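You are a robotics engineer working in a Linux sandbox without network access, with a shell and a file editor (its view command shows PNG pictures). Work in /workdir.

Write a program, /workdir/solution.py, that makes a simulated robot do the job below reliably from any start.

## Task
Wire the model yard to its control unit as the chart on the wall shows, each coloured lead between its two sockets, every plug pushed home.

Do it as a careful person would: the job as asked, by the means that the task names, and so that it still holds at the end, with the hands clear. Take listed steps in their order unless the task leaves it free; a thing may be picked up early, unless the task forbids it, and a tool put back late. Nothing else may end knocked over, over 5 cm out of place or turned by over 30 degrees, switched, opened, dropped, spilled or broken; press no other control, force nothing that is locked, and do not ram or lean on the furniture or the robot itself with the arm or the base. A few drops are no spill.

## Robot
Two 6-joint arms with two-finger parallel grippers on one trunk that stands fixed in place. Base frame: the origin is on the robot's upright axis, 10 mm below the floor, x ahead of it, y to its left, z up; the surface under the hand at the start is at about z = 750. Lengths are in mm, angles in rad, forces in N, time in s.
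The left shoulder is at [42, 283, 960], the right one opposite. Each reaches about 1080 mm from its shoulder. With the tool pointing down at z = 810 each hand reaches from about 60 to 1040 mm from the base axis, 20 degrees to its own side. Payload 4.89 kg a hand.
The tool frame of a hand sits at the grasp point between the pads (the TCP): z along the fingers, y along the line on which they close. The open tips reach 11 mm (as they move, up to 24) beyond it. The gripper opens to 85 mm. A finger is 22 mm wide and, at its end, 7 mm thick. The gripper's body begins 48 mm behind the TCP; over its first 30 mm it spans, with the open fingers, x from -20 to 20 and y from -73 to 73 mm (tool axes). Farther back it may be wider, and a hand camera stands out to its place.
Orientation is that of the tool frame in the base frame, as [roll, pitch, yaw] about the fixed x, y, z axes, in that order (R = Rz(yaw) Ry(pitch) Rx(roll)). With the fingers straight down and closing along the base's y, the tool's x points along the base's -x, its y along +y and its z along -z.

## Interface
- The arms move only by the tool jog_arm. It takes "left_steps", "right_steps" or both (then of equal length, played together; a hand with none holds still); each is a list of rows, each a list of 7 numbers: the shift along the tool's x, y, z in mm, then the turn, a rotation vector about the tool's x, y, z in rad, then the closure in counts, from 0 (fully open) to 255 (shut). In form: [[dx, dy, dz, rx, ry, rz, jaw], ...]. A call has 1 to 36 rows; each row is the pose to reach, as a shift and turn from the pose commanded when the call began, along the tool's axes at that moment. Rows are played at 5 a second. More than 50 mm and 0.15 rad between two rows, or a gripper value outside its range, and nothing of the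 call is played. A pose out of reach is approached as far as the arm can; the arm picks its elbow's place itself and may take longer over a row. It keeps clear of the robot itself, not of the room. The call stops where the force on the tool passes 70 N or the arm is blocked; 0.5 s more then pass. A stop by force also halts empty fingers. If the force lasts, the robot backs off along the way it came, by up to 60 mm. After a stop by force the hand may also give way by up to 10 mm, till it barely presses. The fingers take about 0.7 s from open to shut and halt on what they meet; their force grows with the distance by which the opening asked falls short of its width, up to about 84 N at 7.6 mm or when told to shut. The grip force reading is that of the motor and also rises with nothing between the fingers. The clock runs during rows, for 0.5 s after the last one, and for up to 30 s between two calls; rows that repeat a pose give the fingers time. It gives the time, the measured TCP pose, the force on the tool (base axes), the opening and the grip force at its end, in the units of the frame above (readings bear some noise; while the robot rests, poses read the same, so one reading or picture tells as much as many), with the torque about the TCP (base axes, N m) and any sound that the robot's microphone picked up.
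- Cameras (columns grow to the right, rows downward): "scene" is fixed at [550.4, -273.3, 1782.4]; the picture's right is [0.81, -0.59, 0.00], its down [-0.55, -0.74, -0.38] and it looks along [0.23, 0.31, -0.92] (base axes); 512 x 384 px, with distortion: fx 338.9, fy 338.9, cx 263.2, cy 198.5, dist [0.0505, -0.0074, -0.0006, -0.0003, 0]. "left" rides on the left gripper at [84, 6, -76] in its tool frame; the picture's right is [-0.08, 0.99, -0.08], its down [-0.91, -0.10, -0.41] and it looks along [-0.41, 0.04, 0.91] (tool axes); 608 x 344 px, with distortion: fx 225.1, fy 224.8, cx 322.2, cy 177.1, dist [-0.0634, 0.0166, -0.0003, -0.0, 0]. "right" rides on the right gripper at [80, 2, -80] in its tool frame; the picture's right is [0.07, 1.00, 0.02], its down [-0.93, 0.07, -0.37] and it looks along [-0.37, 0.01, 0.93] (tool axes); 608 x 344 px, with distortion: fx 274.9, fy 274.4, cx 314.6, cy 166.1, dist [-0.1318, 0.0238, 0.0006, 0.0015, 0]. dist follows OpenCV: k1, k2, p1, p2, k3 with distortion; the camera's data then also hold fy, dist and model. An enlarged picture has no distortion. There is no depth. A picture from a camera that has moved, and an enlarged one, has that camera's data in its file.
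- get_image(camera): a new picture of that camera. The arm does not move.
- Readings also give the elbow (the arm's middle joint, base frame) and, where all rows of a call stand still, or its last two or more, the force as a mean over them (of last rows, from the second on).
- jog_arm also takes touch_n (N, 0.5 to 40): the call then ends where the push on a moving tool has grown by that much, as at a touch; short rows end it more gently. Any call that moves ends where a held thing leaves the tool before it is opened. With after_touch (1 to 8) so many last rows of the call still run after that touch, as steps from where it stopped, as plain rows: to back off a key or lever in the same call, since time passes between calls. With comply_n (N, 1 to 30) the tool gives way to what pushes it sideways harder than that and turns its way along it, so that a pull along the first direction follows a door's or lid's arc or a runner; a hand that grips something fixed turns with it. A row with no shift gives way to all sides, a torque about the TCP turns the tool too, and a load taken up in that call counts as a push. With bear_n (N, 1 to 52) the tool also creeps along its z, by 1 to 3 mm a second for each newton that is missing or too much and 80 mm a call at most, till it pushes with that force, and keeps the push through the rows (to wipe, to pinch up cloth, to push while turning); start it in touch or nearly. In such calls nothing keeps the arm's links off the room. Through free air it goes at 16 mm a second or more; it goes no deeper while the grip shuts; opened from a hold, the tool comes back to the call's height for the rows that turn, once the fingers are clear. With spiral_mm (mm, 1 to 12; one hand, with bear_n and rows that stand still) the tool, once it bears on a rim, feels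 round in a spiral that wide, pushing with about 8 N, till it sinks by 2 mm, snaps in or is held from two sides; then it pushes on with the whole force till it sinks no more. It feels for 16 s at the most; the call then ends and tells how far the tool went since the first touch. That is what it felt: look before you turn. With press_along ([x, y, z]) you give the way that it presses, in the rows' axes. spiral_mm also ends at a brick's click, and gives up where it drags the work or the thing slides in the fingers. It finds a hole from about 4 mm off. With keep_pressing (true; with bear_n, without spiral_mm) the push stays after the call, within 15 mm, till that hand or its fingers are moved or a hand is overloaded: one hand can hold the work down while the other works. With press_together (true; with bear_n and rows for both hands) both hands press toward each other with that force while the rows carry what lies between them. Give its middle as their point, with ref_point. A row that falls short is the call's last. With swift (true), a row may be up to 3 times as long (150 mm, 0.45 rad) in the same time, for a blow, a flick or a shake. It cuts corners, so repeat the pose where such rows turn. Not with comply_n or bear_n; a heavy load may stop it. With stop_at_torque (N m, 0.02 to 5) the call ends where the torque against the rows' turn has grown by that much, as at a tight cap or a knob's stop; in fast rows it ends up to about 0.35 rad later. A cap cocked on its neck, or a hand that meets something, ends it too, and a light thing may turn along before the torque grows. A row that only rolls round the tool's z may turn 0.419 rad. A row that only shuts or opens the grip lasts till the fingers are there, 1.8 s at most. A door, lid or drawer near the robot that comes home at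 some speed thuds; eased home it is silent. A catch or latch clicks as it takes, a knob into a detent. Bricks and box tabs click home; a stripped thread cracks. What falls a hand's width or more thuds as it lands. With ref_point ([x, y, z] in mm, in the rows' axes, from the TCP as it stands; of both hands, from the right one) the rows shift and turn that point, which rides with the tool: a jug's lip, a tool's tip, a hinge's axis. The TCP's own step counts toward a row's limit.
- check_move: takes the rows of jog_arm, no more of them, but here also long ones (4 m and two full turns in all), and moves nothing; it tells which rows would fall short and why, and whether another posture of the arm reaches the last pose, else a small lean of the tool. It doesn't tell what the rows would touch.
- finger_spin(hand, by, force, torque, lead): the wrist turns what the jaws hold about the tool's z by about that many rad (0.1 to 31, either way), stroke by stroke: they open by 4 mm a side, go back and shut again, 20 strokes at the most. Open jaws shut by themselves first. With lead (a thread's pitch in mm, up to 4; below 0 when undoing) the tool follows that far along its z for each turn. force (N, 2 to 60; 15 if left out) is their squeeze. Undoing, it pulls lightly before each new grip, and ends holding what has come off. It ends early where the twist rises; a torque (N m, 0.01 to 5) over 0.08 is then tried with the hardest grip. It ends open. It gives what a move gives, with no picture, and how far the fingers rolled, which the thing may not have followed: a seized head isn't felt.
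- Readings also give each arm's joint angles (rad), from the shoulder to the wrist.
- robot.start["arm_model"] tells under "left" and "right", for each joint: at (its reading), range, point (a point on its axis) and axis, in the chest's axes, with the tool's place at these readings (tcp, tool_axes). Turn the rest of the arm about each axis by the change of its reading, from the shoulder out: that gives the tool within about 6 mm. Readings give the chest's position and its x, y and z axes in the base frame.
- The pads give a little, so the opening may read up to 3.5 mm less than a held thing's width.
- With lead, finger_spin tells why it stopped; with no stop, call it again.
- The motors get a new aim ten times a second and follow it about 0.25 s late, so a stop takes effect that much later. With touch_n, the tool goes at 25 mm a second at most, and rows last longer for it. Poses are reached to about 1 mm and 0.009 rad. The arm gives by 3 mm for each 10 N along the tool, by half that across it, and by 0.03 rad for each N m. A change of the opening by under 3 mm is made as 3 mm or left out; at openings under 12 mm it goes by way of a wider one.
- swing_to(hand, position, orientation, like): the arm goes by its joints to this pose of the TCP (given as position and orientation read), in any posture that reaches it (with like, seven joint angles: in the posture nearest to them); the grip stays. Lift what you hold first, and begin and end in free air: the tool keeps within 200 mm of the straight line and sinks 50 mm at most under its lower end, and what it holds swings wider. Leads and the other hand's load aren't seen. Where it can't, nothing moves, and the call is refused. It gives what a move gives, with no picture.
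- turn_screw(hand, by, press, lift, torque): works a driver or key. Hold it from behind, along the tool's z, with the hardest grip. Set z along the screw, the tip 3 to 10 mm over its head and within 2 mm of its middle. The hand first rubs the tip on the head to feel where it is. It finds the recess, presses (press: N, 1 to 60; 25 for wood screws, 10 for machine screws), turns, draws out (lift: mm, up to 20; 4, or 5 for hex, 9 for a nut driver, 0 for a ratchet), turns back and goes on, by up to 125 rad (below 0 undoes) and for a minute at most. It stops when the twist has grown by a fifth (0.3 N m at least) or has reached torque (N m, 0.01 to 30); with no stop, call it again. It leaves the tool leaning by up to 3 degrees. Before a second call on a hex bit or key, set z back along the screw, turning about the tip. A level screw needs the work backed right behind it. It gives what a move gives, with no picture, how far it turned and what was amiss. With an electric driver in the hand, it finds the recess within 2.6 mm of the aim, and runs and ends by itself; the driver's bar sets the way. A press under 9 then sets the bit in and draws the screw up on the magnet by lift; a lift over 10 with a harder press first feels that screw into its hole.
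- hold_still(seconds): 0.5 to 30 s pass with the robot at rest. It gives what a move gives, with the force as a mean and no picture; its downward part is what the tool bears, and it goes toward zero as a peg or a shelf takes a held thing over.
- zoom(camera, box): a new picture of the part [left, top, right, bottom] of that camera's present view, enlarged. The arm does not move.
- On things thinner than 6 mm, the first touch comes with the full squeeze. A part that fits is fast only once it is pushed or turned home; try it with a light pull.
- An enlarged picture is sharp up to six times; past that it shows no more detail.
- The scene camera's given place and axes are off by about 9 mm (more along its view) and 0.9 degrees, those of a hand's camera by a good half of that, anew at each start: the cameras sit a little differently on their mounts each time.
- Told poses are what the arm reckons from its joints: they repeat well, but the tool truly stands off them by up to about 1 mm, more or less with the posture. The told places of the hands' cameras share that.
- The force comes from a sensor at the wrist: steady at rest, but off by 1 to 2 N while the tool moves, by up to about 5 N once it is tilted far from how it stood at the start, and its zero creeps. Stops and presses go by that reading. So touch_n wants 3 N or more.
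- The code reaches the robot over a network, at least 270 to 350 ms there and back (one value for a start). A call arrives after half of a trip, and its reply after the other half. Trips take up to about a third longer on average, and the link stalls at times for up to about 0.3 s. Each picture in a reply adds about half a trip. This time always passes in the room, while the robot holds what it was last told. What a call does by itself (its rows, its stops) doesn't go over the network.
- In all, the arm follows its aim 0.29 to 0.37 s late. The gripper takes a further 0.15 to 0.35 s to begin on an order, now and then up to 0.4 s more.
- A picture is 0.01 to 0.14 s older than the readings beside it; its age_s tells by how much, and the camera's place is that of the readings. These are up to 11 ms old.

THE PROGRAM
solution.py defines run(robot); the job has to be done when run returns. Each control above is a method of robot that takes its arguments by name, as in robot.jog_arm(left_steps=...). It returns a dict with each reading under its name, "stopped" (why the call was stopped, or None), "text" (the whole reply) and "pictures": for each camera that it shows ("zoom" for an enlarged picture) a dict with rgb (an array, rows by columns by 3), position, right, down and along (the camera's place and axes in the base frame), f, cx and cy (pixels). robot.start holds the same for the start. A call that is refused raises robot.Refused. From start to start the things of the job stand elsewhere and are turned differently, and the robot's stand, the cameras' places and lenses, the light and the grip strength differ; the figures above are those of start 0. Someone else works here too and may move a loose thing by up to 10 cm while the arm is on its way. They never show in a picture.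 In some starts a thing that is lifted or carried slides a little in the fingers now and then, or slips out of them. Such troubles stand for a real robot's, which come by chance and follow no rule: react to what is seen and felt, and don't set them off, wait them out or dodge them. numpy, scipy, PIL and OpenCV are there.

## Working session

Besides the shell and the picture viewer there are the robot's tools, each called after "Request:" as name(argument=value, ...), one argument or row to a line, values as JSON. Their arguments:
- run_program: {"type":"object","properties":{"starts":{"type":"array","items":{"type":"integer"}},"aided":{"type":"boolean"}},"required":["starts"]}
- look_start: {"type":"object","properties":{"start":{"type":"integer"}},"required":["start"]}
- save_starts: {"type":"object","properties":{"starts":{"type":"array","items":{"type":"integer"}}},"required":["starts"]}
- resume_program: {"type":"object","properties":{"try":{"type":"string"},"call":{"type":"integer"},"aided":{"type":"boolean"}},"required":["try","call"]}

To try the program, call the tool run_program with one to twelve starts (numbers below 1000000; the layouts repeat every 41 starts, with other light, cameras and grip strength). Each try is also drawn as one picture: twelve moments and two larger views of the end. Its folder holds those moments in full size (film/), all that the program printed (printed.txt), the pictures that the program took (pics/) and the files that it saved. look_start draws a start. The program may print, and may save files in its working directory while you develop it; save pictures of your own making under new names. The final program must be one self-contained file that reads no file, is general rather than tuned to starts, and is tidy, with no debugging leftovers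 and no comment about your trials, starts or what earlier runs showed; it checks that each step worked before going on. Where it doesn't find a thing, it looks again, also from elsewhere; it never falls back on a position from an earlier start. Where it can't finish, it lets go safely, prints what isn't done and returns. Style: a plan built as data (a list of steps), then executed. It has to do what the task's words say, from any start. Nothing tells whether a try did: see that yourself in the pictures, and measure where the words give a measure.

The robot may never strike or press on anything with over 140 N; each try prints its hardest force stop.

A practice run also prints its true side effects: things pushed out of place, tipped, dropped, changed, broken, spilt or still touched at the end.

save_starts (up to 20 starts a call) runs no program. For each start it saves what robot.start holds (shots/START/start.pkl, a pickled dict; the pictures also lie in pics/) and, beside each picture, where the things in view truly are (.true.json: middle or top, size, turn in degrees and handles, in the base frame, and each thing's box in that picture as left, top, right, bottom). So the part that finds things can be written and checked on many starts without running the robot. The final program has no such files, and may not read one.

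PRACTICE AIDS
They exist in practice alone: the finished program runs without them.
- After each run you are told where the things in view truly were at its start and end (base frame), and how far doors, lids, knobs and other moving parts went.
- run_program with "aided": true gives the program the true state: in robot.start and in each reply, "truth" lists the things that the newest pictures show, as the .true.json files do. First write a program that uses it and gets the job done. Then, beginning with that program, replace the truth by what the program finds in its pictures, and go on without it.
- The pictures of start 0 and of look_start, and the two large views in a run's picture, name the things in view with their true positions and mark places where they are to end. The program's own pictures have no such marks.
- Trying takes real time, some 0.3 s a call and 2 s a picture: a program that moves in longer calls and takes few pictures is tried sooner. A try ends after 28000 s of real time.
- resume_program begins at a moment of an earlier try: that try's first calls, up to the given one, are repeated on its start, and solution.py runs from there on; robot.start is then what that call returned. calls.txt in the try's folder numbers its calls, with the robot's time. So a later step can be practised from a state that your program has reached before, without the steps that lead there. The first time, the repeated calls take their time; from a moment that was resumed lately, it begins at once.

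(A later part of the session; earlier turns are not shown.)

```bash
cd /workdir && ls && wc -l src/*.py && cat src/g_job.py
```

```text
__pycache__
_lib.py
cl.py
dev.py
ed.py
lg.py
mk.sh
mont.py
old
pics
pv.py
resume.json
runs
shots
solution.py
src
start0
t_cal.py
t_chart.py
t_cord.py
t_lay.py
t_scan.py
t_sv.py
t_tilt.py
t_v.py
view
x_chk.py
x_lay.py
x_res.py
x_weak.py
  299 src/a_base.py
  107 src/b_yard.py
  189 src/d_leads.py
   71 src/e_chart.py
  140 src/f_eyes.py
  483 src/g_job.py
   39 src/z_dev.py
 1328 total


# ---------------------------------------------------------------- handling

PLUG_OPENING, CORD_OPENING = 20.0, 15.0
SLIDE = 2.5                                     # a hand that gets this far past home has slid along the plug
PATIENCE = 12                                   # failed steps after which a lead is given up
SEARCH = ((0, 0), (0, 2.4), (0, -2.4), (2.4, 0), (-2.4, 0), (0, 4.8), (0, -4.8))    # around a socket: left, up
# Stages of a push: force, further tilt, and how much of the pin may still stand out if it is to go on.
PUSHES = ((18, 0, 12.0), (30, 0, 8.5), (45, 0, 7.2), (58, 0, 6.5), *[(55, 0.09, 6.5)] * 4)


def room(spot, opening, own, foreign):
    """How far the open fingers stay from other things when they come down on either side of a spot."""
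    local = spot.local(own)
    beside = np.abs(local[:, 1]) > opening / 2 - 0.5
    things = np.abs(np.vstack([local[beside], spot.local(foreign)]))
    return np.min(np.max(things - FINGER - [0, opening / 2], axis=1), initial=50.0)


def gap(points, others):
    return cKDTree(others).query(points)[0].min() if len(points) and len(others) else np.inf


def cheapest(options):
    """The choice of the least cost among (cost, choice), or None."""
    return min(options, key=lambda option: option[0], default=(0, None))[1]


class Job:
    """The steps that a plan is made of, and what is known of the wiring so far."""

    def __init__(self, robot):
        self.rig = Rig(robot)
        self.eyes = Eyes(self.rig)
        self.wiring = {}                        # colour: its sockets, from the left
        self.seated = {}                        # socket: colour of the plug in it
        self.failures = Counter()               # by colour; under None, those of the other steps
        self.missed = []                        # where grips were tried in steps that did not work
        self.last_seen = {}                     # colour: about where its loose plugs are
        self.surveyed = None                    # the layout, till something is moved
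        self.holder = None                      # the hand that has shut on something
        self.slides = 0                         # pushes in which the fingers slid along the plug
        self.inspected = False

    @property
    def yard(self):
        return self.eyes.yard

    @property
    def by_sleeve(self):
        """Whether the grip is too weak to push a plug by its sides."""
        return self.slides >= 2

    def layout(self):
        if self.surveyed is None:
            self.surveyed = self.eyes.survey(self.seated)
            self.last_seen = {colour: np.mean([plug.middle for plug in plugs], 0)
                              for colour, plugs in self.surveyed.plugs.items() if plugs}
            print('survey', {c: [tell(self.yard, p) for p in ps] for c, ps in self.surveyed.plugs.items() if ps})  # dev
        return self.surveyed

    def open_sockets(self, colour):
        return [socket for socket in self.wiring[colour] if socket not in self.seated]

    def is_loose(self, colour):
        return colour not in self.seated.values()

    def side_of(self, colour):
        points = self.layout().points[colour]
        return self.yard.side(points).mean() if len(points) else self.lane(colour)

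    def lane(self, colour):
        """How far to the left the middle between the lead's sockets lies."""
        return self.yard.side(self.yard.sockets[list(self.wiring[colour])]).mean()

    def beyond_loop(self, colour, points):
        """How far points lie outside the place that a lead takes up once it is plugged in."""
        left, right = self.yard.side(self.yard.sockets[list(self.wiring[colour])])
        depth = 38 + np.sqrt(max(160 ** 2 - (left - right) ** 2 / 4, 0))
        sides = self.yard.side(points)
        return np.max([self.yard.out(points) - depth, sides - left, right - sides], 0)

    def blockers(self, colour):
        """The loose leads that this one would come to lie on, but for those that would not be moved."""
        return [lead for lead, points in self.layout().points.items()
                if lead != colour and self.is_loose(lead) and self.failures[lead] < 6
                and np.sum(self.beyond_loop(colour, points) < 20) > 12]

    # ---- gripping

    def hold_on(self, plug):
        """Where a plug is gripped: a little behind its middle, or right behind its body."""
        back = self.yard.scale * BODY / 2 + FINGER[0] + 2.5 if self.by_sleeve else 3
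        return Spot(plug.middle - back * heading(plug.yaw), plug.yaw)

    def plug_grip(self, plug, pitch):
        """The hand's pose around a level plug, the tips 2 mm short of its underside."""
        depth = (self.yard.scale * GIRTH / 2 - 2 - FINGER[0] * np.sin(pitch)) / np.cos(pitch)
        return pose(self.hold_on(plug).middle + (TIPS - depth) * turn(plug.yaw, pitch)[:, 2], plug.yaw, pitch)

    def home(self, socket, pitch):
        """The hand's pose around a plug that is home in this socket."""
        middle = self.yard.sockets[socket] - self.yard.scale * BODY / 2 * self.yard.inward
        return self.plug_grip(Spot(raised(middle, self.yard.middle[2] + 0.6), self.yard.yaw), pitch)

    def pitch_for(self, hand, socket):
        """The least lean with which the hand reaches the socket, or None."""
        return next((pitch for pitch in np.arange(0, 0.4, 0.04)
                     if self.eyes.allows(hand, self.home(socket, pitch))), None)

    def take(self, hand, at, opening, least, most):
        """Comes down on something and grips it; its width has to lie between least and most."""
        rig = self.rig
        self.surveyed, self.inspected, rig.snapped = None, False, False
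        self.missed.append(at[:3] - TIPS * turn(*at[3:])[:, 2])
        self.eyes.travel({hand: at + pose(22 * UP)}, opening)
        rig.settle(hand, at + pose(22 * UP))
        if rig.move(hand, at, step=4, touch_n=6) and rig.at(hand)[2] > at[2] + 2.6:
            raise Trouble("the fingers came down on something")
        self.holder = hand
        if not least - 3.6 < rig.grip(hand, SHUT) / self.yard.scale < most + 1.6:
            raise Trouble(f"the fingers shut on {rig.width(hand):.1f} mm")
        print('took', hand, rig.at(hand) - at, rig.width(hand), rig.force(hand))  # dev

    def carry(self, hand, *goals, **options):
        """Moves what the hand holds, and checks that it is still held."""
        width = self.rig.width(hand)
        stopped = self.rig.move(hand, *goals, **options)
        if self.rig.width(hand) < max(width - 6, 0.3):
            raise Trouble("the lead slipped out of the fingers")
        if stopped:
            raise Trouble(f"the hand was {stopped}")

    def release(self, hand):
        """Opens a little, and wide once the tips are over what lies beside them."""
        rig = self.rig
        rig.grip(hand, max(CORD_OPENING, rig.width(hand) + 9))
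        rig.move(hand, rig.aim[hand] + pose(14 * UP), step=10)
        rig.grip(hand, 55.0)
        self.holder = None
        rig.move(hand, rig.aim[hand] + pose(60 * UP), step=19)

    # ---- moving a loose lead

    def cord_spots(self, layout, colour):
        """The places where a lead's bare cord can be gripped."""
        own, foreign, found = layout.points[colour], layout.others(colour), []
        plugs = [plug.middle for plug in layout.plugs[colour] if plug.match > 0.72]
        for point in own[::3]:
            near = own[np.linalg.norm(own - point, axis=1) < 11]
            if len(near) >= 12 and gap([point], plugs) > 42:
                spread, axes = np.linalg.eigh(np.cov(near[:, :2].T))
                spot = Spot(near.mean(0), np.arctan2(axes[1, 1], axes[0, 1]))
                if spread[0] < 8 and spread[1] > 25:
                    found.append(replace(spot, room=room(spot, CORD_OPENING, own, foreign)))
        return [spot for spot in found if spot.room > 0 and gap([spot.middle], self.missed) > 18]

    def cord_grips(self, hand, spot):
        point = raised(spot.middle, self.yard.table + TIPS - 0.7)
        grips = [pose(point, spot.yaw + turns * np.pi) for turns in (-1, 0, 1)]
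        return [at for at in grips if self.eyes.allows(hand, at)]

    def places(self, colour, wishes, earlier=()):
        """[(cost, spot)] for laying a lead's plugs near a wish, out of the earlier leads' way; the best first."""
        yard = self.yard
        spots = [Spot(yard.point(out, side, 0), yard.yaw + yaw)
                 for out, side, yaw in product(range(120, 301, 15), range(-420, 421, 15), (0, 0.3, -0.3))]
        outline = np.array(list(product(range(-190, 71, 20), (-40, 0, 40), [0])))
        covered = np.array([spot.middle + outline @ turn(spot.yaw).T for spot in spots])
        space = cKDTree(self.layout().others(colour)).query(covered, distance_upper_bound=50)[0].min(1)
        costs = np.array([gap([spot.middle], wishes) + 100 * abs(spot.yaw - yard.yaw) for spot in spots])
        for lead in earlier:
            space = np.minimum(space, self.beyond_loop(lead, covered).min(1))
            costs += 1.5 * np.maximum(0, 130 - np.abs(yard.side(covered).mean(1) - self.lane(lead)))
        costs += 0.3 * np.maximum(0, 50 - space) ** 2
        return [(costs[k], spots[k]) for k in np.argsort(costs)]

    def lay_path(self, grip, ends, place):
        """Lifts a lead by its cord till it hangs, then lays it down backwards with its ends at the place."""
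        reach, ahead = 178 * self.yard.scale, heading(place.yaw)
        toward = (np.mean(ends, 0) - grip[:3]) * [1, 1, 0]
        hang = max(reach, *np.linalg.norm(np.array(ends) - grip[:3], axis=1)) + 65
        end = pose(raised(place.middle - reach * ahead, grip[2]),
                   grip[3] + wrap(place.yaw - np.arctan2(toward[1], toward[0])))
        return [grip + pose(0.1 * toward + 90 * UP), grip + pose(0.5 * toward + hang * UP)] + [
            end + pose(before * ahead + height * UP)
            for before, height in ((reach + 20, hang), (reach + 20, reach + 25), (60, 0.55 * reach), (0, 20), (0, 3))]

    def best_move(self, hand, spot, ends, places):
        """(cost, grip, path, place) of the best way for this hand to take a lead to one of the places."""
        grips = [grip for grip in self.cord_grips(hand, spot)
                 if self.eyes.allows(hand, self.lay_path(grip, ends, places[0][1])[1])]
        for (cost, place), grip in product(places, sorted(grips, key=lambda at: abs(at[3]))):
            path = self.lay_path(grip, ends, place)
            if all(self.eyes.allows(hand, at) for at in (path[-1] - pose(40 * heading(0)), path[-1], path[2])):
                return cost, grip, path, place
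        return np.inf, None, None, None

    def shift(self, colour, places):
        """Takes a loose lead by its bend and lays it at one of the places."""
        layout = self.layout()
        spots = [spot for spot in self.cord_spots(layout, colour) if any(self.cord_grips(hand, spot) for hand in HANDS)]
        if not spots:
            raise Trouble(f"the {colour} cord lies free nowhere")
        ends = [plug.middle for plug in layout.plugs[colour]] or [min(layout.points[colour], key=self.yard.out)]
        bend = max(layout.points[colour], key=lambda point: gap([point], ends))
        wanted = cheapest((gap([spot.middle], [bend]) - 3 * min(spot.room, 6), spot) for spot in spots)
        hand = cheapest((self.best_move(hand, wanted, ends, places)[0] - 0.01 * side * self.yard.side(bend), hand)
                        for hand, side in HANDS.items())
        spot = cheapest((gap([spot.middle], [wanted.middle]) - 2 * min(spot.room, 5), spot)
                        for spot in self.cord_spots(self.eyes.scan(hand, wanted.middle, self.seated), colour))
        grip = None
        if spot and gap([spot.middle], [wanted.middle]) < 35:
            _, grip, path, place = self.best_move(hand, spot, ends, places)
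        if grip is None:
            self.missed.append(wanted.middle)
            raise Trouble(f"the {colour} cord cannot be gripped where it was seen")
        print('shift', colour, hand, tell(self.yard, spot), 'off %.0f' % gap([spot.middle], [bend]), '->', tell(self.yard, place))  # dev
        self.take(hand, grip, CORD_OPENING, CORD, CORD)
        entangled = gap(layout.points[colour], layout.others(colour, among=self.seated.values())) < 15
        self.carry(hand, *path[:2], step=20, **({"touch_n": 8} if entangled else {}))
        self.carry(hand, path[2], step=20)
        self.carry(hand, *path[3:], step=15)
        self.release(hand)
        self.last_seen[colour] = place.middle

    def set_aside(self, colour, earlier):
        """Takes a lead back from where the leads that are plugged in earlier will hang."""
        sides = (self.lane(colour), self.side_of(colour))
        self.shift(colour, self.places(colour, [self.yard.point(260, side, 0) for side in sides], earlier))

    def fetch(self, colour):
        """Brings a lead in front of its sockets, unless it lies well where it is or is hard to move."""
        layout, yard, lane = self.layout(), self.yard, self.lane(colour)
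        if self.blockers(colour):
            raise Trouble(f"other leads lie in the {colour} lead's place")
        plugs = layout.plugs[colour]
        handy = (len(plugs) == 2 and gap(layout.points[colour], layout.others(colour)) > 8
                 and all(abs(yard.side(plug.middle) - lane) < 150 and 115 < yard.out(plug.middle) < 320
                         and abs(plug.yaw - yard.yaw) < 0.9 and self.best_way([plug], self.wiring[colour])
                         for plug in plugs))
        if not ((handy or self.failures[colour] % 3 == 2)
                and self.best_way(self.free_plugs(layout, colour), self.wiring[colour])):
            self.shift(colour, self.places(colour, [yard.point(190, lane, 0)]))

    # ---- plugging in

    def free_plugs(self, layout, colour):
        """The plugs that lie clear enough to be gripped, from the left."""
        plugs = [replace(plug, room=room(self.hold_on(plug), PLUG_OPENING, layout.points[colour], layout.others(colour)))
                 for plug in layout.plugs[colour] if plug.match > 0.72 and gap([plug.middle], self.missed) > 10]
        return sorted((plug for plug in plugs if plug.room > 1.5), key=lambda plug: -self.yard.side(plug.middle))

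    def best_way(self, plugs, sockets):
        """(plug, hand, grip, socket) for taking one of the plugs to one of the sockets, or None."""
        pairs = zip(plugs, sockets) if len(plugs) == len(sockets) else product(plugs, sockets)
        found = []
        for (plug, socket), (hand, side) in product(pairs, HANDS.items()):
            pitch = self.pitch_for(hand, socket)
            for askew in () if pitch is None else (0, 0.15, -0.15, 2 * np.pi, -2 * np.pi):
                grip = self.plug_grip(Spot(plug.middle, plug.yaw + askew), pitch)
                if self.eyes.allows(hand, grip):
                    cost = (gap([plug.middle], self.yard.sockets[[socket]]) + 200 * pitch + 20 * abs(askew)
                            - 8 * min(plug.room, 8) - 5 * side * np.sign(ROW[socket]))
                    found.append((cost, (plug, hand, grip, socket)))
        return cheapest(found)

    def look_at_plugs(self, colour):
        """The layout around the lead's loose plugs, from close by."""
        for _ in range(4):
            if colour not in self.last_seen:
                seen = self.layout()
            if colour not in self.last_seen:
                break
            point = self.last_seen.pop(colour)
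            seen = self.eyes.scan(self.eyes.hand_near(point), point, self.seated)
            print('scan', colour, '%.0f %.0f' % (self.yard.out(point), self.yard.side(point)), [(tell(self.yard, p), round(room(p, PLUG_OPENING, seen.points[colour], seen.others(colour)))) for p in seen.plugs[colour]])  # dev
            if seen.plugs[colour]:
                self.last_seen[colour] = np.mean([plug.middle for plug in seen.plugs[colour]], 0)
                if gap([point], [self.last_seen[colour]]) < 65:
                    break
        return seen

    def nudge(self, colour, seen):
        """Takes a plug that is hemmed in by the cord behind it, and lays it where there is room."""
        yard, options = self.yard, []
        anchors = yard.sockets[[socket for socket, lead in self.seated.items() if lead == colour]]
        for plug in seen.plugs[colour]:
            own = seen.points[colour]
            behind = plug.middle - 50 * heading(plug.yaw)
            spot = cheapest((gap([spot.middle], [behind]) + 2 * abs(plug.local(spot.middle)[1]) - 3 * min(spot.room, 5),
                             spot) for spot in self.cord_spots(seen, colour))
            if spot is None or gap([spot.middle], [behind]) > 90:
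                continue
            things = np.vstack([seen.others(colour), own[np.abs(plug.local(own)[:, 1]) > 9]])
            for distance, way, hand in product((35, 60, 85), np.arange(12) * np.pi / 6, HANDS):
                step = distance * heading(way)
                goal = plug.middle + step
                if 70 < yard.out(goal) < 400 and np.all(np.linalg.norm(anchors - goal, axis=1) < 320 * yard.scale):
                    cost = (0.1 * distance - min(gap([goal], things), 40) + 0.1 * gap([spot.middle], [behind])
                            + 0.1 * abs(yard.out(goal) - 230) + 3 * (hand != self.eyes.hand_near(goal)))
                    options += [(cost + abs(grip[3]), (hand, grip, step, goal)) for grip in self.cord_grips(hand, spot)
                                if self.eyes.allows(hand, grip + pose(step))]
        if not options:
            return
        hand, grip, step, self.last_seen[colour] = cheapest(options)
        print('nudge', colour, hand, tell(yard, Spot(grip[:3], grip[3])), step)  # dev
        self.take(hand, grip, CORD_OPENING, CORD, CORD)
        self.carry(hand, grip + pose(40 * UP), grip + pose(step + 40 * UP), grip + pose(step + 5 * UP), step=10)
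        self.release(hand)

    def push(self, hand, socket, home, stages=PUSHES):
        """Pushes the held plug till it snaps in; gives how far short of home the hand stays.

        A plug that sticks in the hole sits askew, so its tail is lowered."""
        rig, inward = self.rig, self.yard.inward
        bottom = self.yard.sockets[socket] + PIN * inward

        def pin(at):
            return carried(bottom, home, at)

        rig.move(hand, home + pose(3 * inward), step=1.5, touch_n=7)
        print('  touch short %.1f' % ((home - rig.at(hand))[:3] @ inward), rig.force(hand))  # dev
        for force, tilt, most in stages:
            lag = pin(rig.at(hand)) - pin(rig.aim[hand])
            sideways = 0 if self.by_sleeve else lag - lag @ inward * inward
            shift = sideways + GIVE * (force + rig.force(hand) @ inward) * inward
            stopped = rig.strain(hand, tilted(rig.aim[hand], pin(rig.aim[hand]), tilt) + pose(shift))
            short = (bottom - pin(rig.at(hand))) @ inward
            print('  push', force, rig.snapped, 'short %.1f side %.1f up %.1f pitch %.2f' % (short, *((pin(rig.at(hand)) - bottom) @ turn(self.yard.yaw))[1:], (rig.at(hand) - home)[4]), (rig.force(hand) @ turn(self.yard.yaw)).round(1), rig.width(hand))  # dev
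            if rig.snapped or stopped or not -SLIDE < short < most:
                break
        rig.strain(hand, rig.aim[hand] + pose(pin(rig.at(hand)) - pin(rig.aim[hand]) + inward))
        print('  relaxed', (rig.force(hand) @ turn(self.yard.yaw)).round(1), rig.reading[hand + '_moment'])  # dev
        return short

    def take_plug(self, colour):
        """Grips one of the lead's loose plugs; gives the hand, the socket and the hand's pose there."""
        for nudges_left in (2, 1, 0):
            seen = self.look_at_plugs(colour)
            way = self.best_way(self.free_plugs(seen, colour), self.open_sockets(colour))
            if way:
                plug, hand, grip, socket = way
                print('plug', colour, hand, socket, 'pitch %.2f' % grip[4])  # dev
                self.take(hand, grip, PLUG_OPENING, NECK if self.by_sleeve else GIRTH,
                          DIAGONAL if plug.room > 4 else GIRTH)
                mate = max((end.middle for end in seen.plugs[colour]), key=lambda end: gap([end], [plug.middle]))
                pull = self.yard.sockets[socket] - mate
                self.last_seen[colour] = mate + pull * [1, 1, 0] * max(0.08, 1 - 240 / np.linalg.norm(pull))
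                on_edge = max(0, self.rig.width(hand) - self.yard.scale * GIRTH) / 2
                return hand, socket, self.home(socket, grip[4]) + pose((self.rig.at(hand)[2] - grip[2] - on_edge) * UP)
            if nudges_left:
                self.nudge(colour, seen)
        for socket in set(self.wiring[colour]) & set(self.seated):
            self.unplug(socket)
        raise Trouble(f"no {colour} plug lies free")

    def plug_in(self, colour):
        """Puts one of the lead's loose plugs into one of its sockets."""
        rig, yard = self.rig, self.yard
        hand, socket, home = self.take_plug(colour)
        home = tilted(home, yard.sockets[socket] + PIN * yard.inward, 0.05)
        start, back = rig.aim[hand], pose(-(PIN + 4) * yard.inward)
        over = home + 3 * back + pose(25 * UP)
        self.carry(hand, raised(start, over[2]), over, home + 1.5 * back, home + back, step=25)
        for left, up in SEARCH:
            aim = home + pose(left * yard.left + up * UP)
            rig.settle(hand, aim + back)
            short = self.push(hand, socket, aim)
            if rig.snapped:
                self.seated[socket] = colour
                return self.release(hand)
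            self.carry(hand, aim + 1.5 * back, step=5)
            if short <= -SLIDE:
                self.slides += 1
                break
        self.put_down(hand, start)
        raise Trouble(f"the {colour} plug did not go in")

    def put_down(self, hand, at):
        """Lays the plug that the hand holds in front of a socket back on the table."""
        over = self.rig.at(hand) + pose(25 * (UP - self.yard.inward))
        self.carry(hand, over, raised(at, over[2]), at + pose(2 * UP), step=5, touch_n=10)
        self.release(hand)

    def take_seated(self, socket):
        """Grips the plug in a socket; gives the hand and its pose."""
        hand = "left" if ROW[socket] > 0 else "right"
        home = self.home(socket, self.pitch_for(hand, socket) or 0.0)
        self.take(hand, home, PLUG_OPENING, NECK if self.by_sleeve else GIRTH, DIAGONAL)
        return hand, home

    def unplug(self, socket):
        hand, home = self.take_seated(socket)
        self.carry(hand, home - pose(25 * self.yard.inward), step=4)
        del self.seated[socket]
        self.put_down(hand, home - pose(230 * self.yard.inward + 39 * self.yard.scale * UP))

    def inspect(self):
        """Looks at every plug; one that does not look home is felt for and pushed again."""
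        for socket in self.eyes.doubtful_sockets(self.seated):
            try:
                hand, home = self.take_seated(socket)
            except Trouble:
                if self.holder and self.rig.width(self.holder) < NECK:
                    del self.seated[socket]
                raise
            self.push(hand, socket, home, PUSHES[:3])
            self.release(hand)
        self.inspected = True

    # ---- the plan

    def read_chart(self):
        self.wiring = self.eyes.read_wiring()
        print(self.wiring)  # dev

    def let_go(self):
        """Lowers and releases whatever may be held."""
        self.surveyed, self.last_seen = None, {}
        if self.holder:
            at = self.rig.at(self.holder)
            self.rig.move(self.holder, raised(at, min(at[2], self.yard.table + TIPS + 14)), step=5, touch_n=6)
            self.release(self.holder)

    def withdraw(self):
        self.eyes.travel({}, OPEN)

    def plan(self):
        """The steps that are still to be done, as far as they can be told now: [(action, *arguments)]."""
        eyes = self.eyes
        if len(eyes.palettes) < len(HANDS):
            return [(eyes.find_yard,), (eyes.measure_sockets,), (self.read_chart,), (eyes.learn_colours,)]
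        unwired = [colour for colour in self.wiring if self.open_sockets(colour) and self.failures[colour] < PATIENCE]
        if unwired and self.surveyed is None:
            return [(self.layout,)]
        order = sorted(unwired, key=lambda lead: (
            self.failures[lead] // 3, self.is_loose(lead), abs(self.side_of(lead) - self.lane(lead))))
        steps, cleared = [], set()
        for colour in order:
            cleared.add(colour)
            for lead in self.blockers(colour):
                if lead not in cleared:
                    steps.append((self.set_aside, lead, tuple(order[:order.index(lead)])))
                    cleared.add(lead)
            if self.is_loose(colour):
                steps.append((self.fetch, colour))
            steps += [(self.plug_in, colour) for _ in self.open_sockets(colour)]
        return steps + [(self.inspect,)] if steps or not self.inspected else []

    def execute(self, steps):
        """Does the steps in turn, up to the first that does not work."""
        if len(steps) > 1: print('PLAN', [' '.join([s[0].__name__, *map(str, s[1:2])]) for s in steps if s[0].__name__ != 'plug_in'])  # dev
        for action, *arguments in steps:
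            try:
                print('== %.0fs' % self.rig.reading['time'], action.__name__, *arguments)  # dev
                before = len(self.missed)
                action(*arguments)
                del self.missed[before:]
            except (Trouble, self.rig.robot.Refused) as trouble:
                print(f"{action.__name__}: {trouble}")
                self.failures[arguments[0] if arguments else None] += 1
                self.let_go()
                return

    def finish(self):
        """Plans and executes; after a step that did not work, plans anew from what is seen."""
        while self.failures[None] < PATIENCE and (steps := self.plan()):
            self.execute(steps)
        if self.yard:
            self.execute([(self.withdraw,)])
        undone = [colour for colour in COLOURS if colour not in self.wiring or self.open_sockets(colour)]
        if undone:
            print("Not done: these leads are not plugged in at both ends:", ", ".join(undone))
        elif not self.inspected:
            print("Not done: the plugs could not be checked.")


def main(robot):
    job = Job(robot)
    job.finish()
    print('END', job.rig.reading['time'], len(job.seated), job.inspected, Counter(c['reply'].get('heard') for c in robot.calls))
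```

```bash
cd /workdir && cat src/a_base.py src/f_eyes.py
```

```text
"""Wires the model yard to its control unit as the chart on the wall shows."""
from collections import Counter
from contextlib import suppress
from dataclasses import dataclass, replace
from itertools import permutations, product

import cv2
import numpy as np
from scipy import ndimage
from scipy.optimize import least_squares, linear_sum_assignment, minimize
from scipy.spatial import cKDTree
from scipy.spatial.transform import Rotation

HANDS = {"left": 1, "right": -1}                # which way each hand's side lies
UP = np.array([0.0, 0.0, 1.0])
FINGERS_DOWN = np.diag([-1.0, 1.0, -1.0])
OPEN, SHUT = 85.0, 0.0                          # openings, mm
TIPS, FINGER = 24.2, np.array([11.0, 7.0])      # how far the shut tips reach; a finger's half width and thickness
GIVE = 0.28                                     # of the arm, at the fingertips, mm per N
UNSEEN, TABLE = -2, -1                          # labels of pixels that show no lead


class Trouble(Exception):
    """A step did not work."""


# ---------------------------------------------------------------- geometry

def unit(v):
    return v / np.linalg.norm(v, axis=-1, keepdims=True)


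def wrap(angle):
    return (angle + np.pi) % (2 * np.pi) - np.pi


def heading(yaw):
    return np.array([np.cos(yaw), np.sin(yaw), 0.0])


def turn(yaw, pitch=0.0, roll=0.0):
    """Axes (forward, left, up) of a thing with this heading and its nose raised by pitch."""
    return Rotation.from_euler("ZYX", [yaw, -pitch, roll]).as_matrix()


def angles_of(axes):
    yaw, down, roll = Rotation.from_matrix(axes).as_euler("ZYX")
    return np.array([yaw, -down, roll])


def pose(point, yaw=0.0, pitch=0.0, roll=0.0):
    """A hand's pose. With all angles 0 the fingers point down and the camera looks ahead."""
    return np.array([*point, yaw, pitch, roll], float)


def raised(at, height):
    return np.array([at[0], at[1], height, *at[3:]])


def tilted(at, pivot, angle):
    """The pose with its nose raised by this angle about the pivot."""
    leaning = at + pose(np.zeros(3), pitch=angle)
    return leaning + pose(pivot - carried(pivot, at, leaning))


def carried(point, then, now):
    """Where a point has got to that rides with a hand from one pose to another."""
    return now[:3] + turn(*now[3:]) @ turn(*then[3:]).T @ (point - then[:3])


def other(hand):
    return "right" if hand == "left" else "left"


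def meet(origins, rays):
    """The point nearest to all the rays."""
    across = [np.eye(3) - np.outer(r, r) for r in rays]
    return np.linalg.solve(sum(across), sum(a @ o for a, o in zip(across, origins)))


class View:
    """A picture with its camera; fix is the camera's mounting error (shift, turn)."""

    def __init__(self, shot, fix=np.zeros(6)):
        told = np.array([shot["right"], shot["down"], shot["along"]], float).T
        self.shot, self.rgb = shot, shot["rgb"]
        self.origin = np.array(shot["position"], float) + told @ fix[:3]
        self.axes = told @ Rotation.from_rotvec(fix[3:]).as_matrix()
        self.lens = np.array([[shot["f"], 0, shot["cx"]],
                              [0, shot.get("fy", shot["f"]), shot["cy"]], [0, 0, 1.0]])
        self.dist = np.array(shot.get("dist", np.zeros(5)), float)
        self.size = np.array(self.rgb.shape[1::-1])
        self.hidden = np.zeros(self.rgb.shape[:2], bool)

    def project(self, points):
        q = (np.asarray(points, float) - self.origin) @ self.axes
        depth = np.maximum(q[..., 2], 1e-3)
        x, y = np.clip(q[..., 0] / depth, -9, 9), np.clip(q[..., 1] / depth, -9, 9)
        k1, k2, p1, p2, _ = self.dist
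        r2 = np.minimum(x * x + y * y, 4.0)
        bend = 1 + k1 * r2 + k2 * r2 * r2
        u = x * bend + 2 * p1 * x * y + p2 * (r2 + 2 * x * x)
        v = y * bend + 2 * p2 * x * y + p1 * (r2 + 2 * y * y)
        return np.stack([u, v], -1) * np.diag(self.lens)[:2] + self.lens[:2, 2]

    def rays(self, pixels):
        flat = cv2.undistortPoints(np.array(pixels, float).reshape(-1, 1, 2), self.lens, self.dist)
        return unit(np.c_[flat[:, 0], np.ones(len(flat))] @ self.axes.T)

    def on_plane(self, pixels, point, normal):
        rays = self.rays(pixels)
        return self.origin + rays * ((point - self.origin) @ normal / (rays @ normal))[:, None]

    def shows(self, points, margin=0):
        pixels = self.project(points)
        return np.all((pixels >= margin) & (pixels <= self.size - 1 - margin), -1)

    def sample(self, cells):
        """What the picture shows at a grid of points."""
        pixels = self.project(cells).astype(np.float32)
        return cv2.remap(self.rgb, pixels[..., 0], pixels[..., 1], cv2.INTER_LINEAR).astype(np.float32)

    def labels_at(self, points, labels):
        pixels = np.clip(np.rint(self.project(points)), -1, self.size).astype(int) + 1
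        return np.pad(labels, 1, constant_values=UNSEEN)[pixels[..., 1], pixels[..., 0]]

    def hide_fingers(self, at, opening):
        """Marks what the fingers of a hand at this pose cover."""
        mask = np.zeros(self.hidden.shape, np.uint8)
        tip, pad, knuckle = (13 * (opening / OPEN) ** 2 - TIPS - 2, 13, 13), (15, 15, 26), (45, 20, 75)
        for sections, side in product(((tip, pad), (pad, knuckle)), (-1, 1)):
            corners = [[a * deep, side * (b + opening / 2), high] for high, deep, thick in sections
                       for a in (-1, 1) for b in (-4, thick)]
            pixels = self.project(at[:3] + corners @ turn(*at[3:]).T)
            cv2.fillConvexPoly(mask, cv2.convexHull(pixels.astype(np.int32)), 1)
        self.hidden = mask > 0
        return self


def grid(origin, down, rows, right, columns):
    return origin + np.asarray(rows)[:, None, None] * down + np.asarray(columns)[None, :, None] * right


# ---------------------------------------------------------------- the robot

class Arm:
    """Where an arm's wrist stands for a pose of its hand."""

    def __init__(self, model, chest, side):
        base, _, _, elbow, wrist, offset, flange = np.array(model["point"], float)
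        axes, tcp = np.array(model["axis"], float), np.array(model["tcp"], float)
        self.base, self.side = base + chest, side
        self.span = sum(np.linalg.norm(np.cross(link, axes[1])) for link in (elbow - base, wrist - elbow))
        self.inset = abs((offset - base) @ axes[1])
        self.setback = abs((flange - offset) @ axes[5])
        self.length = abs((tcp - offset) @ axes[6])
        self.twist = model["range"][-1][1]

    def wrist(self, at):
        """The forearm's end and the last joint's angle."""
        forward, _, up = turn(*at[3:]).T
        knuckle = at[:3] + self.length * up
        way = (knuckle - self.base)[:2]
        plane = np.arctan2(way[1], way[0]) + self.side * np.arcsin(min(1.0, self.inset / np.linalg.norm(way)))
        left = heading(plane + np.pi / 2)
        ahead = unit(np.cross(left, up))
        twist = np.arctan2(np.cross(ahead, forward) @ up, ahead @ forward)
        twist += 2 * np.pi * np.round((at[3] - plane - twist) / (2 * np.pi))
        return knuckle - self.setback * ahead + self.side * self.inset * left, twist

    def reaches(self, at):
        wrist, twist = self.wrist(at)
        return 0.2 < np.linalg.norm(wrist - self.base) / self.span < 0.975 and abs(twist) < self.twist - 0.07


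class Rig:
    """Moves the hands by poses in the base frame and takes corrected pictures."""

    def __init__(self, robot):
        self.robot, self.reading = robot, robot.start
        self.snapped = False                    # whether a plug was last heard going in, not coming out
        self.arms = {hand: Arm(robot.start["arm_model"][hand], np.array(robot.start["chest position"]), side)
                     for hand, side in HANDS.items()}
        self.opening = {hand: OPEN for hand in HANDS}
        self.aim = {hand: np.zeros(6) for hand in HANDS}
        self.aim = {hand: self.at(hand) for hand in HANDS}
        self.fix = {hand: np.zeros(6) for hand in HANDS}
        self.first = {hand: (robot.start["pictures"].get(hand) or self.shot(hand), self.at(hand))
                      for hand in HANDS}

    def at(self, hand):
        tool = Rotation.from_euler("xyz", self.reading[hand + "_orientation"]).as_matrix()
        yaw, pitch, roll = angles_of(tool @ FINGERS_DOWN)
        return pose(self.reading[hand + "_position"], self.aim[hand][3] + wrap(yaw - self.aim[hand][3]), pitch, roll)

    def width(self, hand):
        return self.reading[hand + "_grip_width"]

    def force(self, hand):
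        return np.array(self.reading[hand + "_ft_force"])

    def rows(self, hand, poses):
        aim = self.aim[hand]
        tool = turn(*aim[3:]) @ FINGERS_DOWN
        jaw = float(np.clip(255 * (1 - self.opening[hand] / OPEN), 0, 255))
        return [[*map(float, tool.T @ (p[:3] - aim[:3])),
                 *map(float, Rotation.from_matrix(tool.T @ turn(*p[3:]) @ FINGERS_DOWN).as_rotvec()), jaw]
                for p in poses]

    def play(self, poses, **options):
        """Plays {hand: poses}; gives the reason if the call was stopped."""
        steps = {hand + "_steps": self.rows(hand, rows) for hand, rows in poses.items()}
        self.reading = self.robot.jog_arm(**steps, **options)
        heard = str(self.reading.get("heard"))
        if "snap" in heard or "pop" in heard:
            self.snapped = heard.rfind("snap") > heard.rfind("pop")
        for hand, rows in poses.items():
            self.aim[hand] = rows[-1]
            if self.reading["stopped"] or np.linalg.norm(self.at(hand)[:3] - rows[-1][:3]) > 2.5:
                self.aim[hand] = self.at(hand)
        return self.reading["stopped"]

    def path(self, hand, goals, step):
        poses, last = [], self.aim[hand]
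        for goal in goals:
            count = int(max(np.linalg.norm(goal[:3] - last[:3]) / step,
                            np.linalg.norm(goal[3:] - last[3:]) / 0.12)) + 1
            poses += [last + (goal - last) * (k + 1) / count for k in range(count)]
            last = goal
        return poses

    def move_all(self, goals, step=40.0, **options):
        """Takes each hand through its goals on straight lines; gives the reason if stopped."""
        paths = {hand: self.path(hand, way, step) for hand, way in goals.items()}
        count = max(map(len, paths.values()))
        for start in range(0, count, 24):
            part = range(start, min(start + 24, count))
            stopped = self.play({hand: [way[min(k, len(way) - 1)] for k in part] for hand, way in paths.items()},
                                **options)
            if stopped:
                return stopped
        return None

    def move(self, hand, *goals, opening=None, **options):
        if opening is not None:
            self.opening[hand] = opening
        return self.move_all({hand: goals}, **options)

    def settle(self, hand, goal):
        """Takes out what a free hand still stands off its goal."""
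        for _ in range(3):
            if np.linalg.norm(self.at(hand)[:3] - goal[:3]) < 0.45:
                break
            self.aim[hand] = pose(self.at(hand)[:3], *self.aim[hand][3:])
            self.play({hand: [goal]})

    def strain(self, hand, goal):
        """Aims at a goal that the hand may be held back from; gives the reason if stopped."""
        stopped = self.play({hand: self.path(hand, [goal, goal, goal], 1.5)})
        if not stopped:
            self.aim[hand] = goal
        return stopped

    def grip(self, hand, opening):
        self.opening[hand] = opening
        self.play({hand: [self.aim[hand]] * 2})
        return self.width(hand)

    def shot(self, camera):
        return self.robot.get_image(camera=camera)["pictures"][camera]

    def camera(self, hand, at=None):
        """The hand's camera as it stands with the hand at this pose (its picture is stale)."""
        shot, then = self.first[hand]
        at = self.at(hand) if at is None else at
        since = turn(*at[3:]) @ turn(*then[3:]).T
        moved = {key: since @ shot[key] for key in ("right", "down", "along")}
        moved["position"] = carried(shot["position"], then, at)
        return View({**shot, **moved}, self.fix[hand])

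    def zoom(self, hand, box):
        reply = self.robot.zoom(camera=hand, box=[int(edge) for edge in box])
        return View(reply["pictures"]["zoom"], self.fix[hand]).hide_fingers(self.at(hand), self.width(hand))

    def look(self, hand, points=None, margin=6):
        """A new picture; with points, enlarged around them."""
        if points is None:
            return View(self.shot(hand), self.fix[hand])
        camera = self.camera(hand)
        pixels = camera.project(points).reshape(-1, 2)
        low = np.clip(pixels.min(0) - margin, 0, camera.size - 40)
        return self.zoom(hand, [*low, *np.clip(pixels.max(0) + margin, low + 40, camera.size)])

    def facing(self, hand, point, distance, yaw, slant):
        """The pose from which the camera looks straight at the point, slant (rad) ahead of straight down."""
        along = self.camera(hand, np.zeros(6)).axes[:, 2]
        pitch = slant - np.arctan2(along[0], -along[2])
        camera = self.camera(hand, pose(np.zeros(3), yaw, pitch))
        return pose(point - distance * camera.axes[:, 2] - camera.origin, yaw, pitch)


# ---------------------------------------------------------------- looking

PARK = {hand: pose([300, 360 * side, 1080]) for hand, side in HANDS.items()}
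GROUPS = (("left", (0, 1, 2)), ("left", (3, 4, 5)), ("right", (9, 10, 11)), ("right", (6, 7, 8)))  # seen together
BULK = np.array([[20, 66, 45], [20, -66, 45], [-20, 66, 45], [-20, -66, 45], [-118, 32, 50], [-118, -32, 50]])


class Eyes:
    """Takes the hands to where their cameras can see things, and tells what they see."""

    def __init__(self, rig):
        self.rig, self.yard, self.palettes = rig, None, {}

    def allows(self, hand, at):
        """Whether the hand reaches this pose, clear of the side wall, the yard and the parked hand."""
        arm, yard = self.rig.arms[hand], self.yard
        bulk = at[:3] + BULK @ turn(*at[3:]).T
        return (np.linalg.norm((at - PARK[other(hand)])[:2]) > 270 and arm.reaches(at)
                and yard.side(arm.wrist(at)[0]) > -528 and yard.side(bulk).min() > -580
                and np.all((yard.out(bulk) > 8) | (bulk[:, 2] > yard.table + 96 * yard.scale)))

    def hand_near(self, point):
        """The hand on the point's side; near the middle, the one that is out already."""
        return max(HANDS, key=lambda hand: HANDS[hand] * self.yard.side(point) + 180 * (not self.is_parked(hand)))

    def is_parked(self, hand):
        return np.linalg.norm(self.rig.aim[hand] - PARK[hand]) < 20

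    def travel(self, goals, opening):
        """Takes the hands to {hand: pose}, over the leads and plugs; a hand that has none is parked first."""
        rig, safe = self.rig, self.yard.table + 115
        idle = {hand: PARK[hand] for hand in HANDS if hand not in goals and not self.is_parked(hand)}
        for hand in HANDS:
            if rig.aim[hand][2] < safe - 20:
                rig.move(hand, raised(rig.aim[hand], safe), step=25)
        for moves in filter(None, (idle, goals)):
            rig.opening.update({hand: opening for hand in moves})
            if rig.move_all({hand: [raised(goal, max(goal[2], safe)), goal] for hand, goal in moves.items()}):
                raise Trouble("an arm was stopped on its way")

    def viewpoint(self, hand, point, distance, slant, yaw=0.0):
        """The least slanted pose, from this slant on, from which the hand can look at the point."""
        for more in np.arange(0, 0.5, 0.05):
            for aside in (0, 40, -40, 80, -80, 130, -130):
                at = self.rig.facing(hand, point + aside * self.yard.left, distance, self.yard.yaw + yaw, slant + more)
                if self.allows(hand, at):
                    return at
                if not self.rig.arms[hand].reaches(at):
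                    break
        raise Trouble("there is no place to look from")

    def find_yard(self):
        rig = self.rig
        rig.opening = {hand: SHUT for hand in HANDS}
        for ahead, shift, pitch in ((560, -60, 0.55), (500, -60, 0.6), (620, -100, 0.55), (560, 20, 0.45)):
            rays, origins = [], []
            rig.move_all({hand: [pose([ahead, shift + 190 * side, 1040], 0, pitch)] for hand, side in HANDS.items()})
            for hand in HANDS:
                views = [rig.zoom(hand, [left, 90, left + 280, 250]) for left in (50, 280)]
                rays.append(number_rings(views))
                origins.append(views[0].origin)
            both = sorted(set(rays[0]) & set(rays[1]))
            if len(both) >= 4:
                step, middle = np.polyfit(ROW[both], [meet(origins, [r[k] for r in rays]) for k in both], 1)
                self.yard = Yard(middle + np.outer(ROW, step))
                if 0.8 < self.yard.scale < 1.2:
                    return
        raise Trouble("the row of sockets was not found")

    def measure_sockets(self):
        rig, yard, pictures = self.rig, self.yard, []
        for hand, side in HANDS.items():
            for along, distance, slant, yaw in ((4.5, 230, 0.95, 0), (4.0, 230, 0.7, -0.7), (4.0, 210, 0.45, 0),
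                                                (2.5, 230, 0.7, 0.7), (1.0, 230, 0.95, 0), (1.0, 230, 0.7, -0.7),
                                                (2.5, 330, 0.8, 0)):
                target = yard.middle + side * along * yard.pitch * yard.left
                with suppress(Trouble):
                    self.travel({hand: self.viewpoint(hand, target, distance, slant, side * yaw)}, SHUT)
                    near = np.abs(ROW - side * along) <= distance / 90
                    pictures.append((hand, rig.look(hand, yard.sockets[near], 32).shot))
        sockets, rig.fix = adjust(yard.sockets, pictures)
        self.yard = Yard(sockets)
        DUMP['fix'] = rig.fix; DUMP['sockets'] = sockets; print('sockets', len(pictures), self.yard.scale, sockets[:, 2] - self.yard.middle[2])  # dev

    def read_wiring(self):
        """{colour: its two sockets}, from the chart and the sockets' labels."""
        rig, yard, labels = self.rig, self.yard, {}
        for reader, distance in (("right", 560), ("left", 520), ("right", 480), ("left", 440)):
            with suppress(Trouble):
                for hand, group in GROUPS:
                    middle = yard.sockets[group[1]] + 25 * UP
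                    self.travel({hand: self.viewpoint(hand, middle + 15 * UP, distance / 2.2, 1.05)}, OPEN)
                    view = rig.look(hand, grid(middle, UP, [-22, 22], yard.left, [-82, 82]))
                    labels.update({socket: read_label(view, yard, socket) for socket in group})
                middle = yard.point(-270, 0, 240)
                self.travel({reader: self.viewpoint(reader, middle + 40 * UP, distance, 1.5)}, OPEN)
                return read_chart(rig.look(reader, grid(middle, UP, [-160, 130], yard.left, [-240, 240])), yard, labels)
        raise Trouble("the chart could not be read")

    def tabletop(self, hand, outs, sides):
        corners = [self.yard.point(out, side, 0) for out in outs for side in sides]
        return Tabletop(self.rig.look(hand, corners, 0), self.yard)

    def learn_colours(self):
        for hand in reversed(HANDS):
            self.travel({hand: self.viewpoint(hand, self.yard.point(170, 0, 0), 470, 0.2)}, SHUT)
            self.palettes[hand] = Palette([self.tabletop(hand, (20, 340), (0, side)) for side in (450, -450)])
            p = self.palettes[hand]; print('palette', hand, np.degrees(p.hues).round(), p.table.round(), np.array(p.leads).round().astype(int).tolist(), np.array(p.counts)); DUMP['pal' + hand] = p.__dict__  # dev

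    def labelled(self, hand, outs, sides):
        top = self.tabletop(hand, outs, sides)
        return top.view, self.palettes[hand].label(top)

    def survey(self, seated):
        """The layout of the whole table."""
        tiles = []
        for outs, aim, slant in (((0, 270), 30, 0.35), ((220, 520), 310, 0.05)):
            self.travel({hand: self.viewpoint(hand, self.yard.point(aim, 210 * side, 0), 400, slant)
                         for hand, side in HANDS.items()}, SHUT)
            tiles += [self.labelled(hand, outs, (-40 * side, 480 * side)) for hand, side in HANDS.items()]
        return Layout(self.yard, tiles, seated)

    def scan(self, hand, point, seated):
        """The layout around a point, seen from above it."""
        self.travel({hand: self.viewpoint(hand, point, 330, 0.0)}, OPEN)
        outs, sides = self.yard.out(point) + [-100, 100], self.yard.side(point) + [-170, 170]
        return Layout(self.yard, [self.labelled(hand, outs, sides)], seated)

    def doubtful_sockets(self, seated):
        """The sockets among {socket: colour} where no plug of that colour is seen flush with the ring."""
        yard, doubtful = self.yard, []
        for hand, group in GROUPS:
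            middle = yard.sockets[group[1]] - 20 * yard.inward
            self.travel({hand: self.viewpoint(hand, middle, 250, 0.45)}, OPEN)
            view = self.rig.look(hand, grid(middle, yard.inward, [-35, 35], yard.left, [-75, 75]))
            doubtful += [socket for socket in group if socket in seated
                         and not looks_home(view, yard, socket, seated[socket], self.palettes[hand])]
        return doubtful
```

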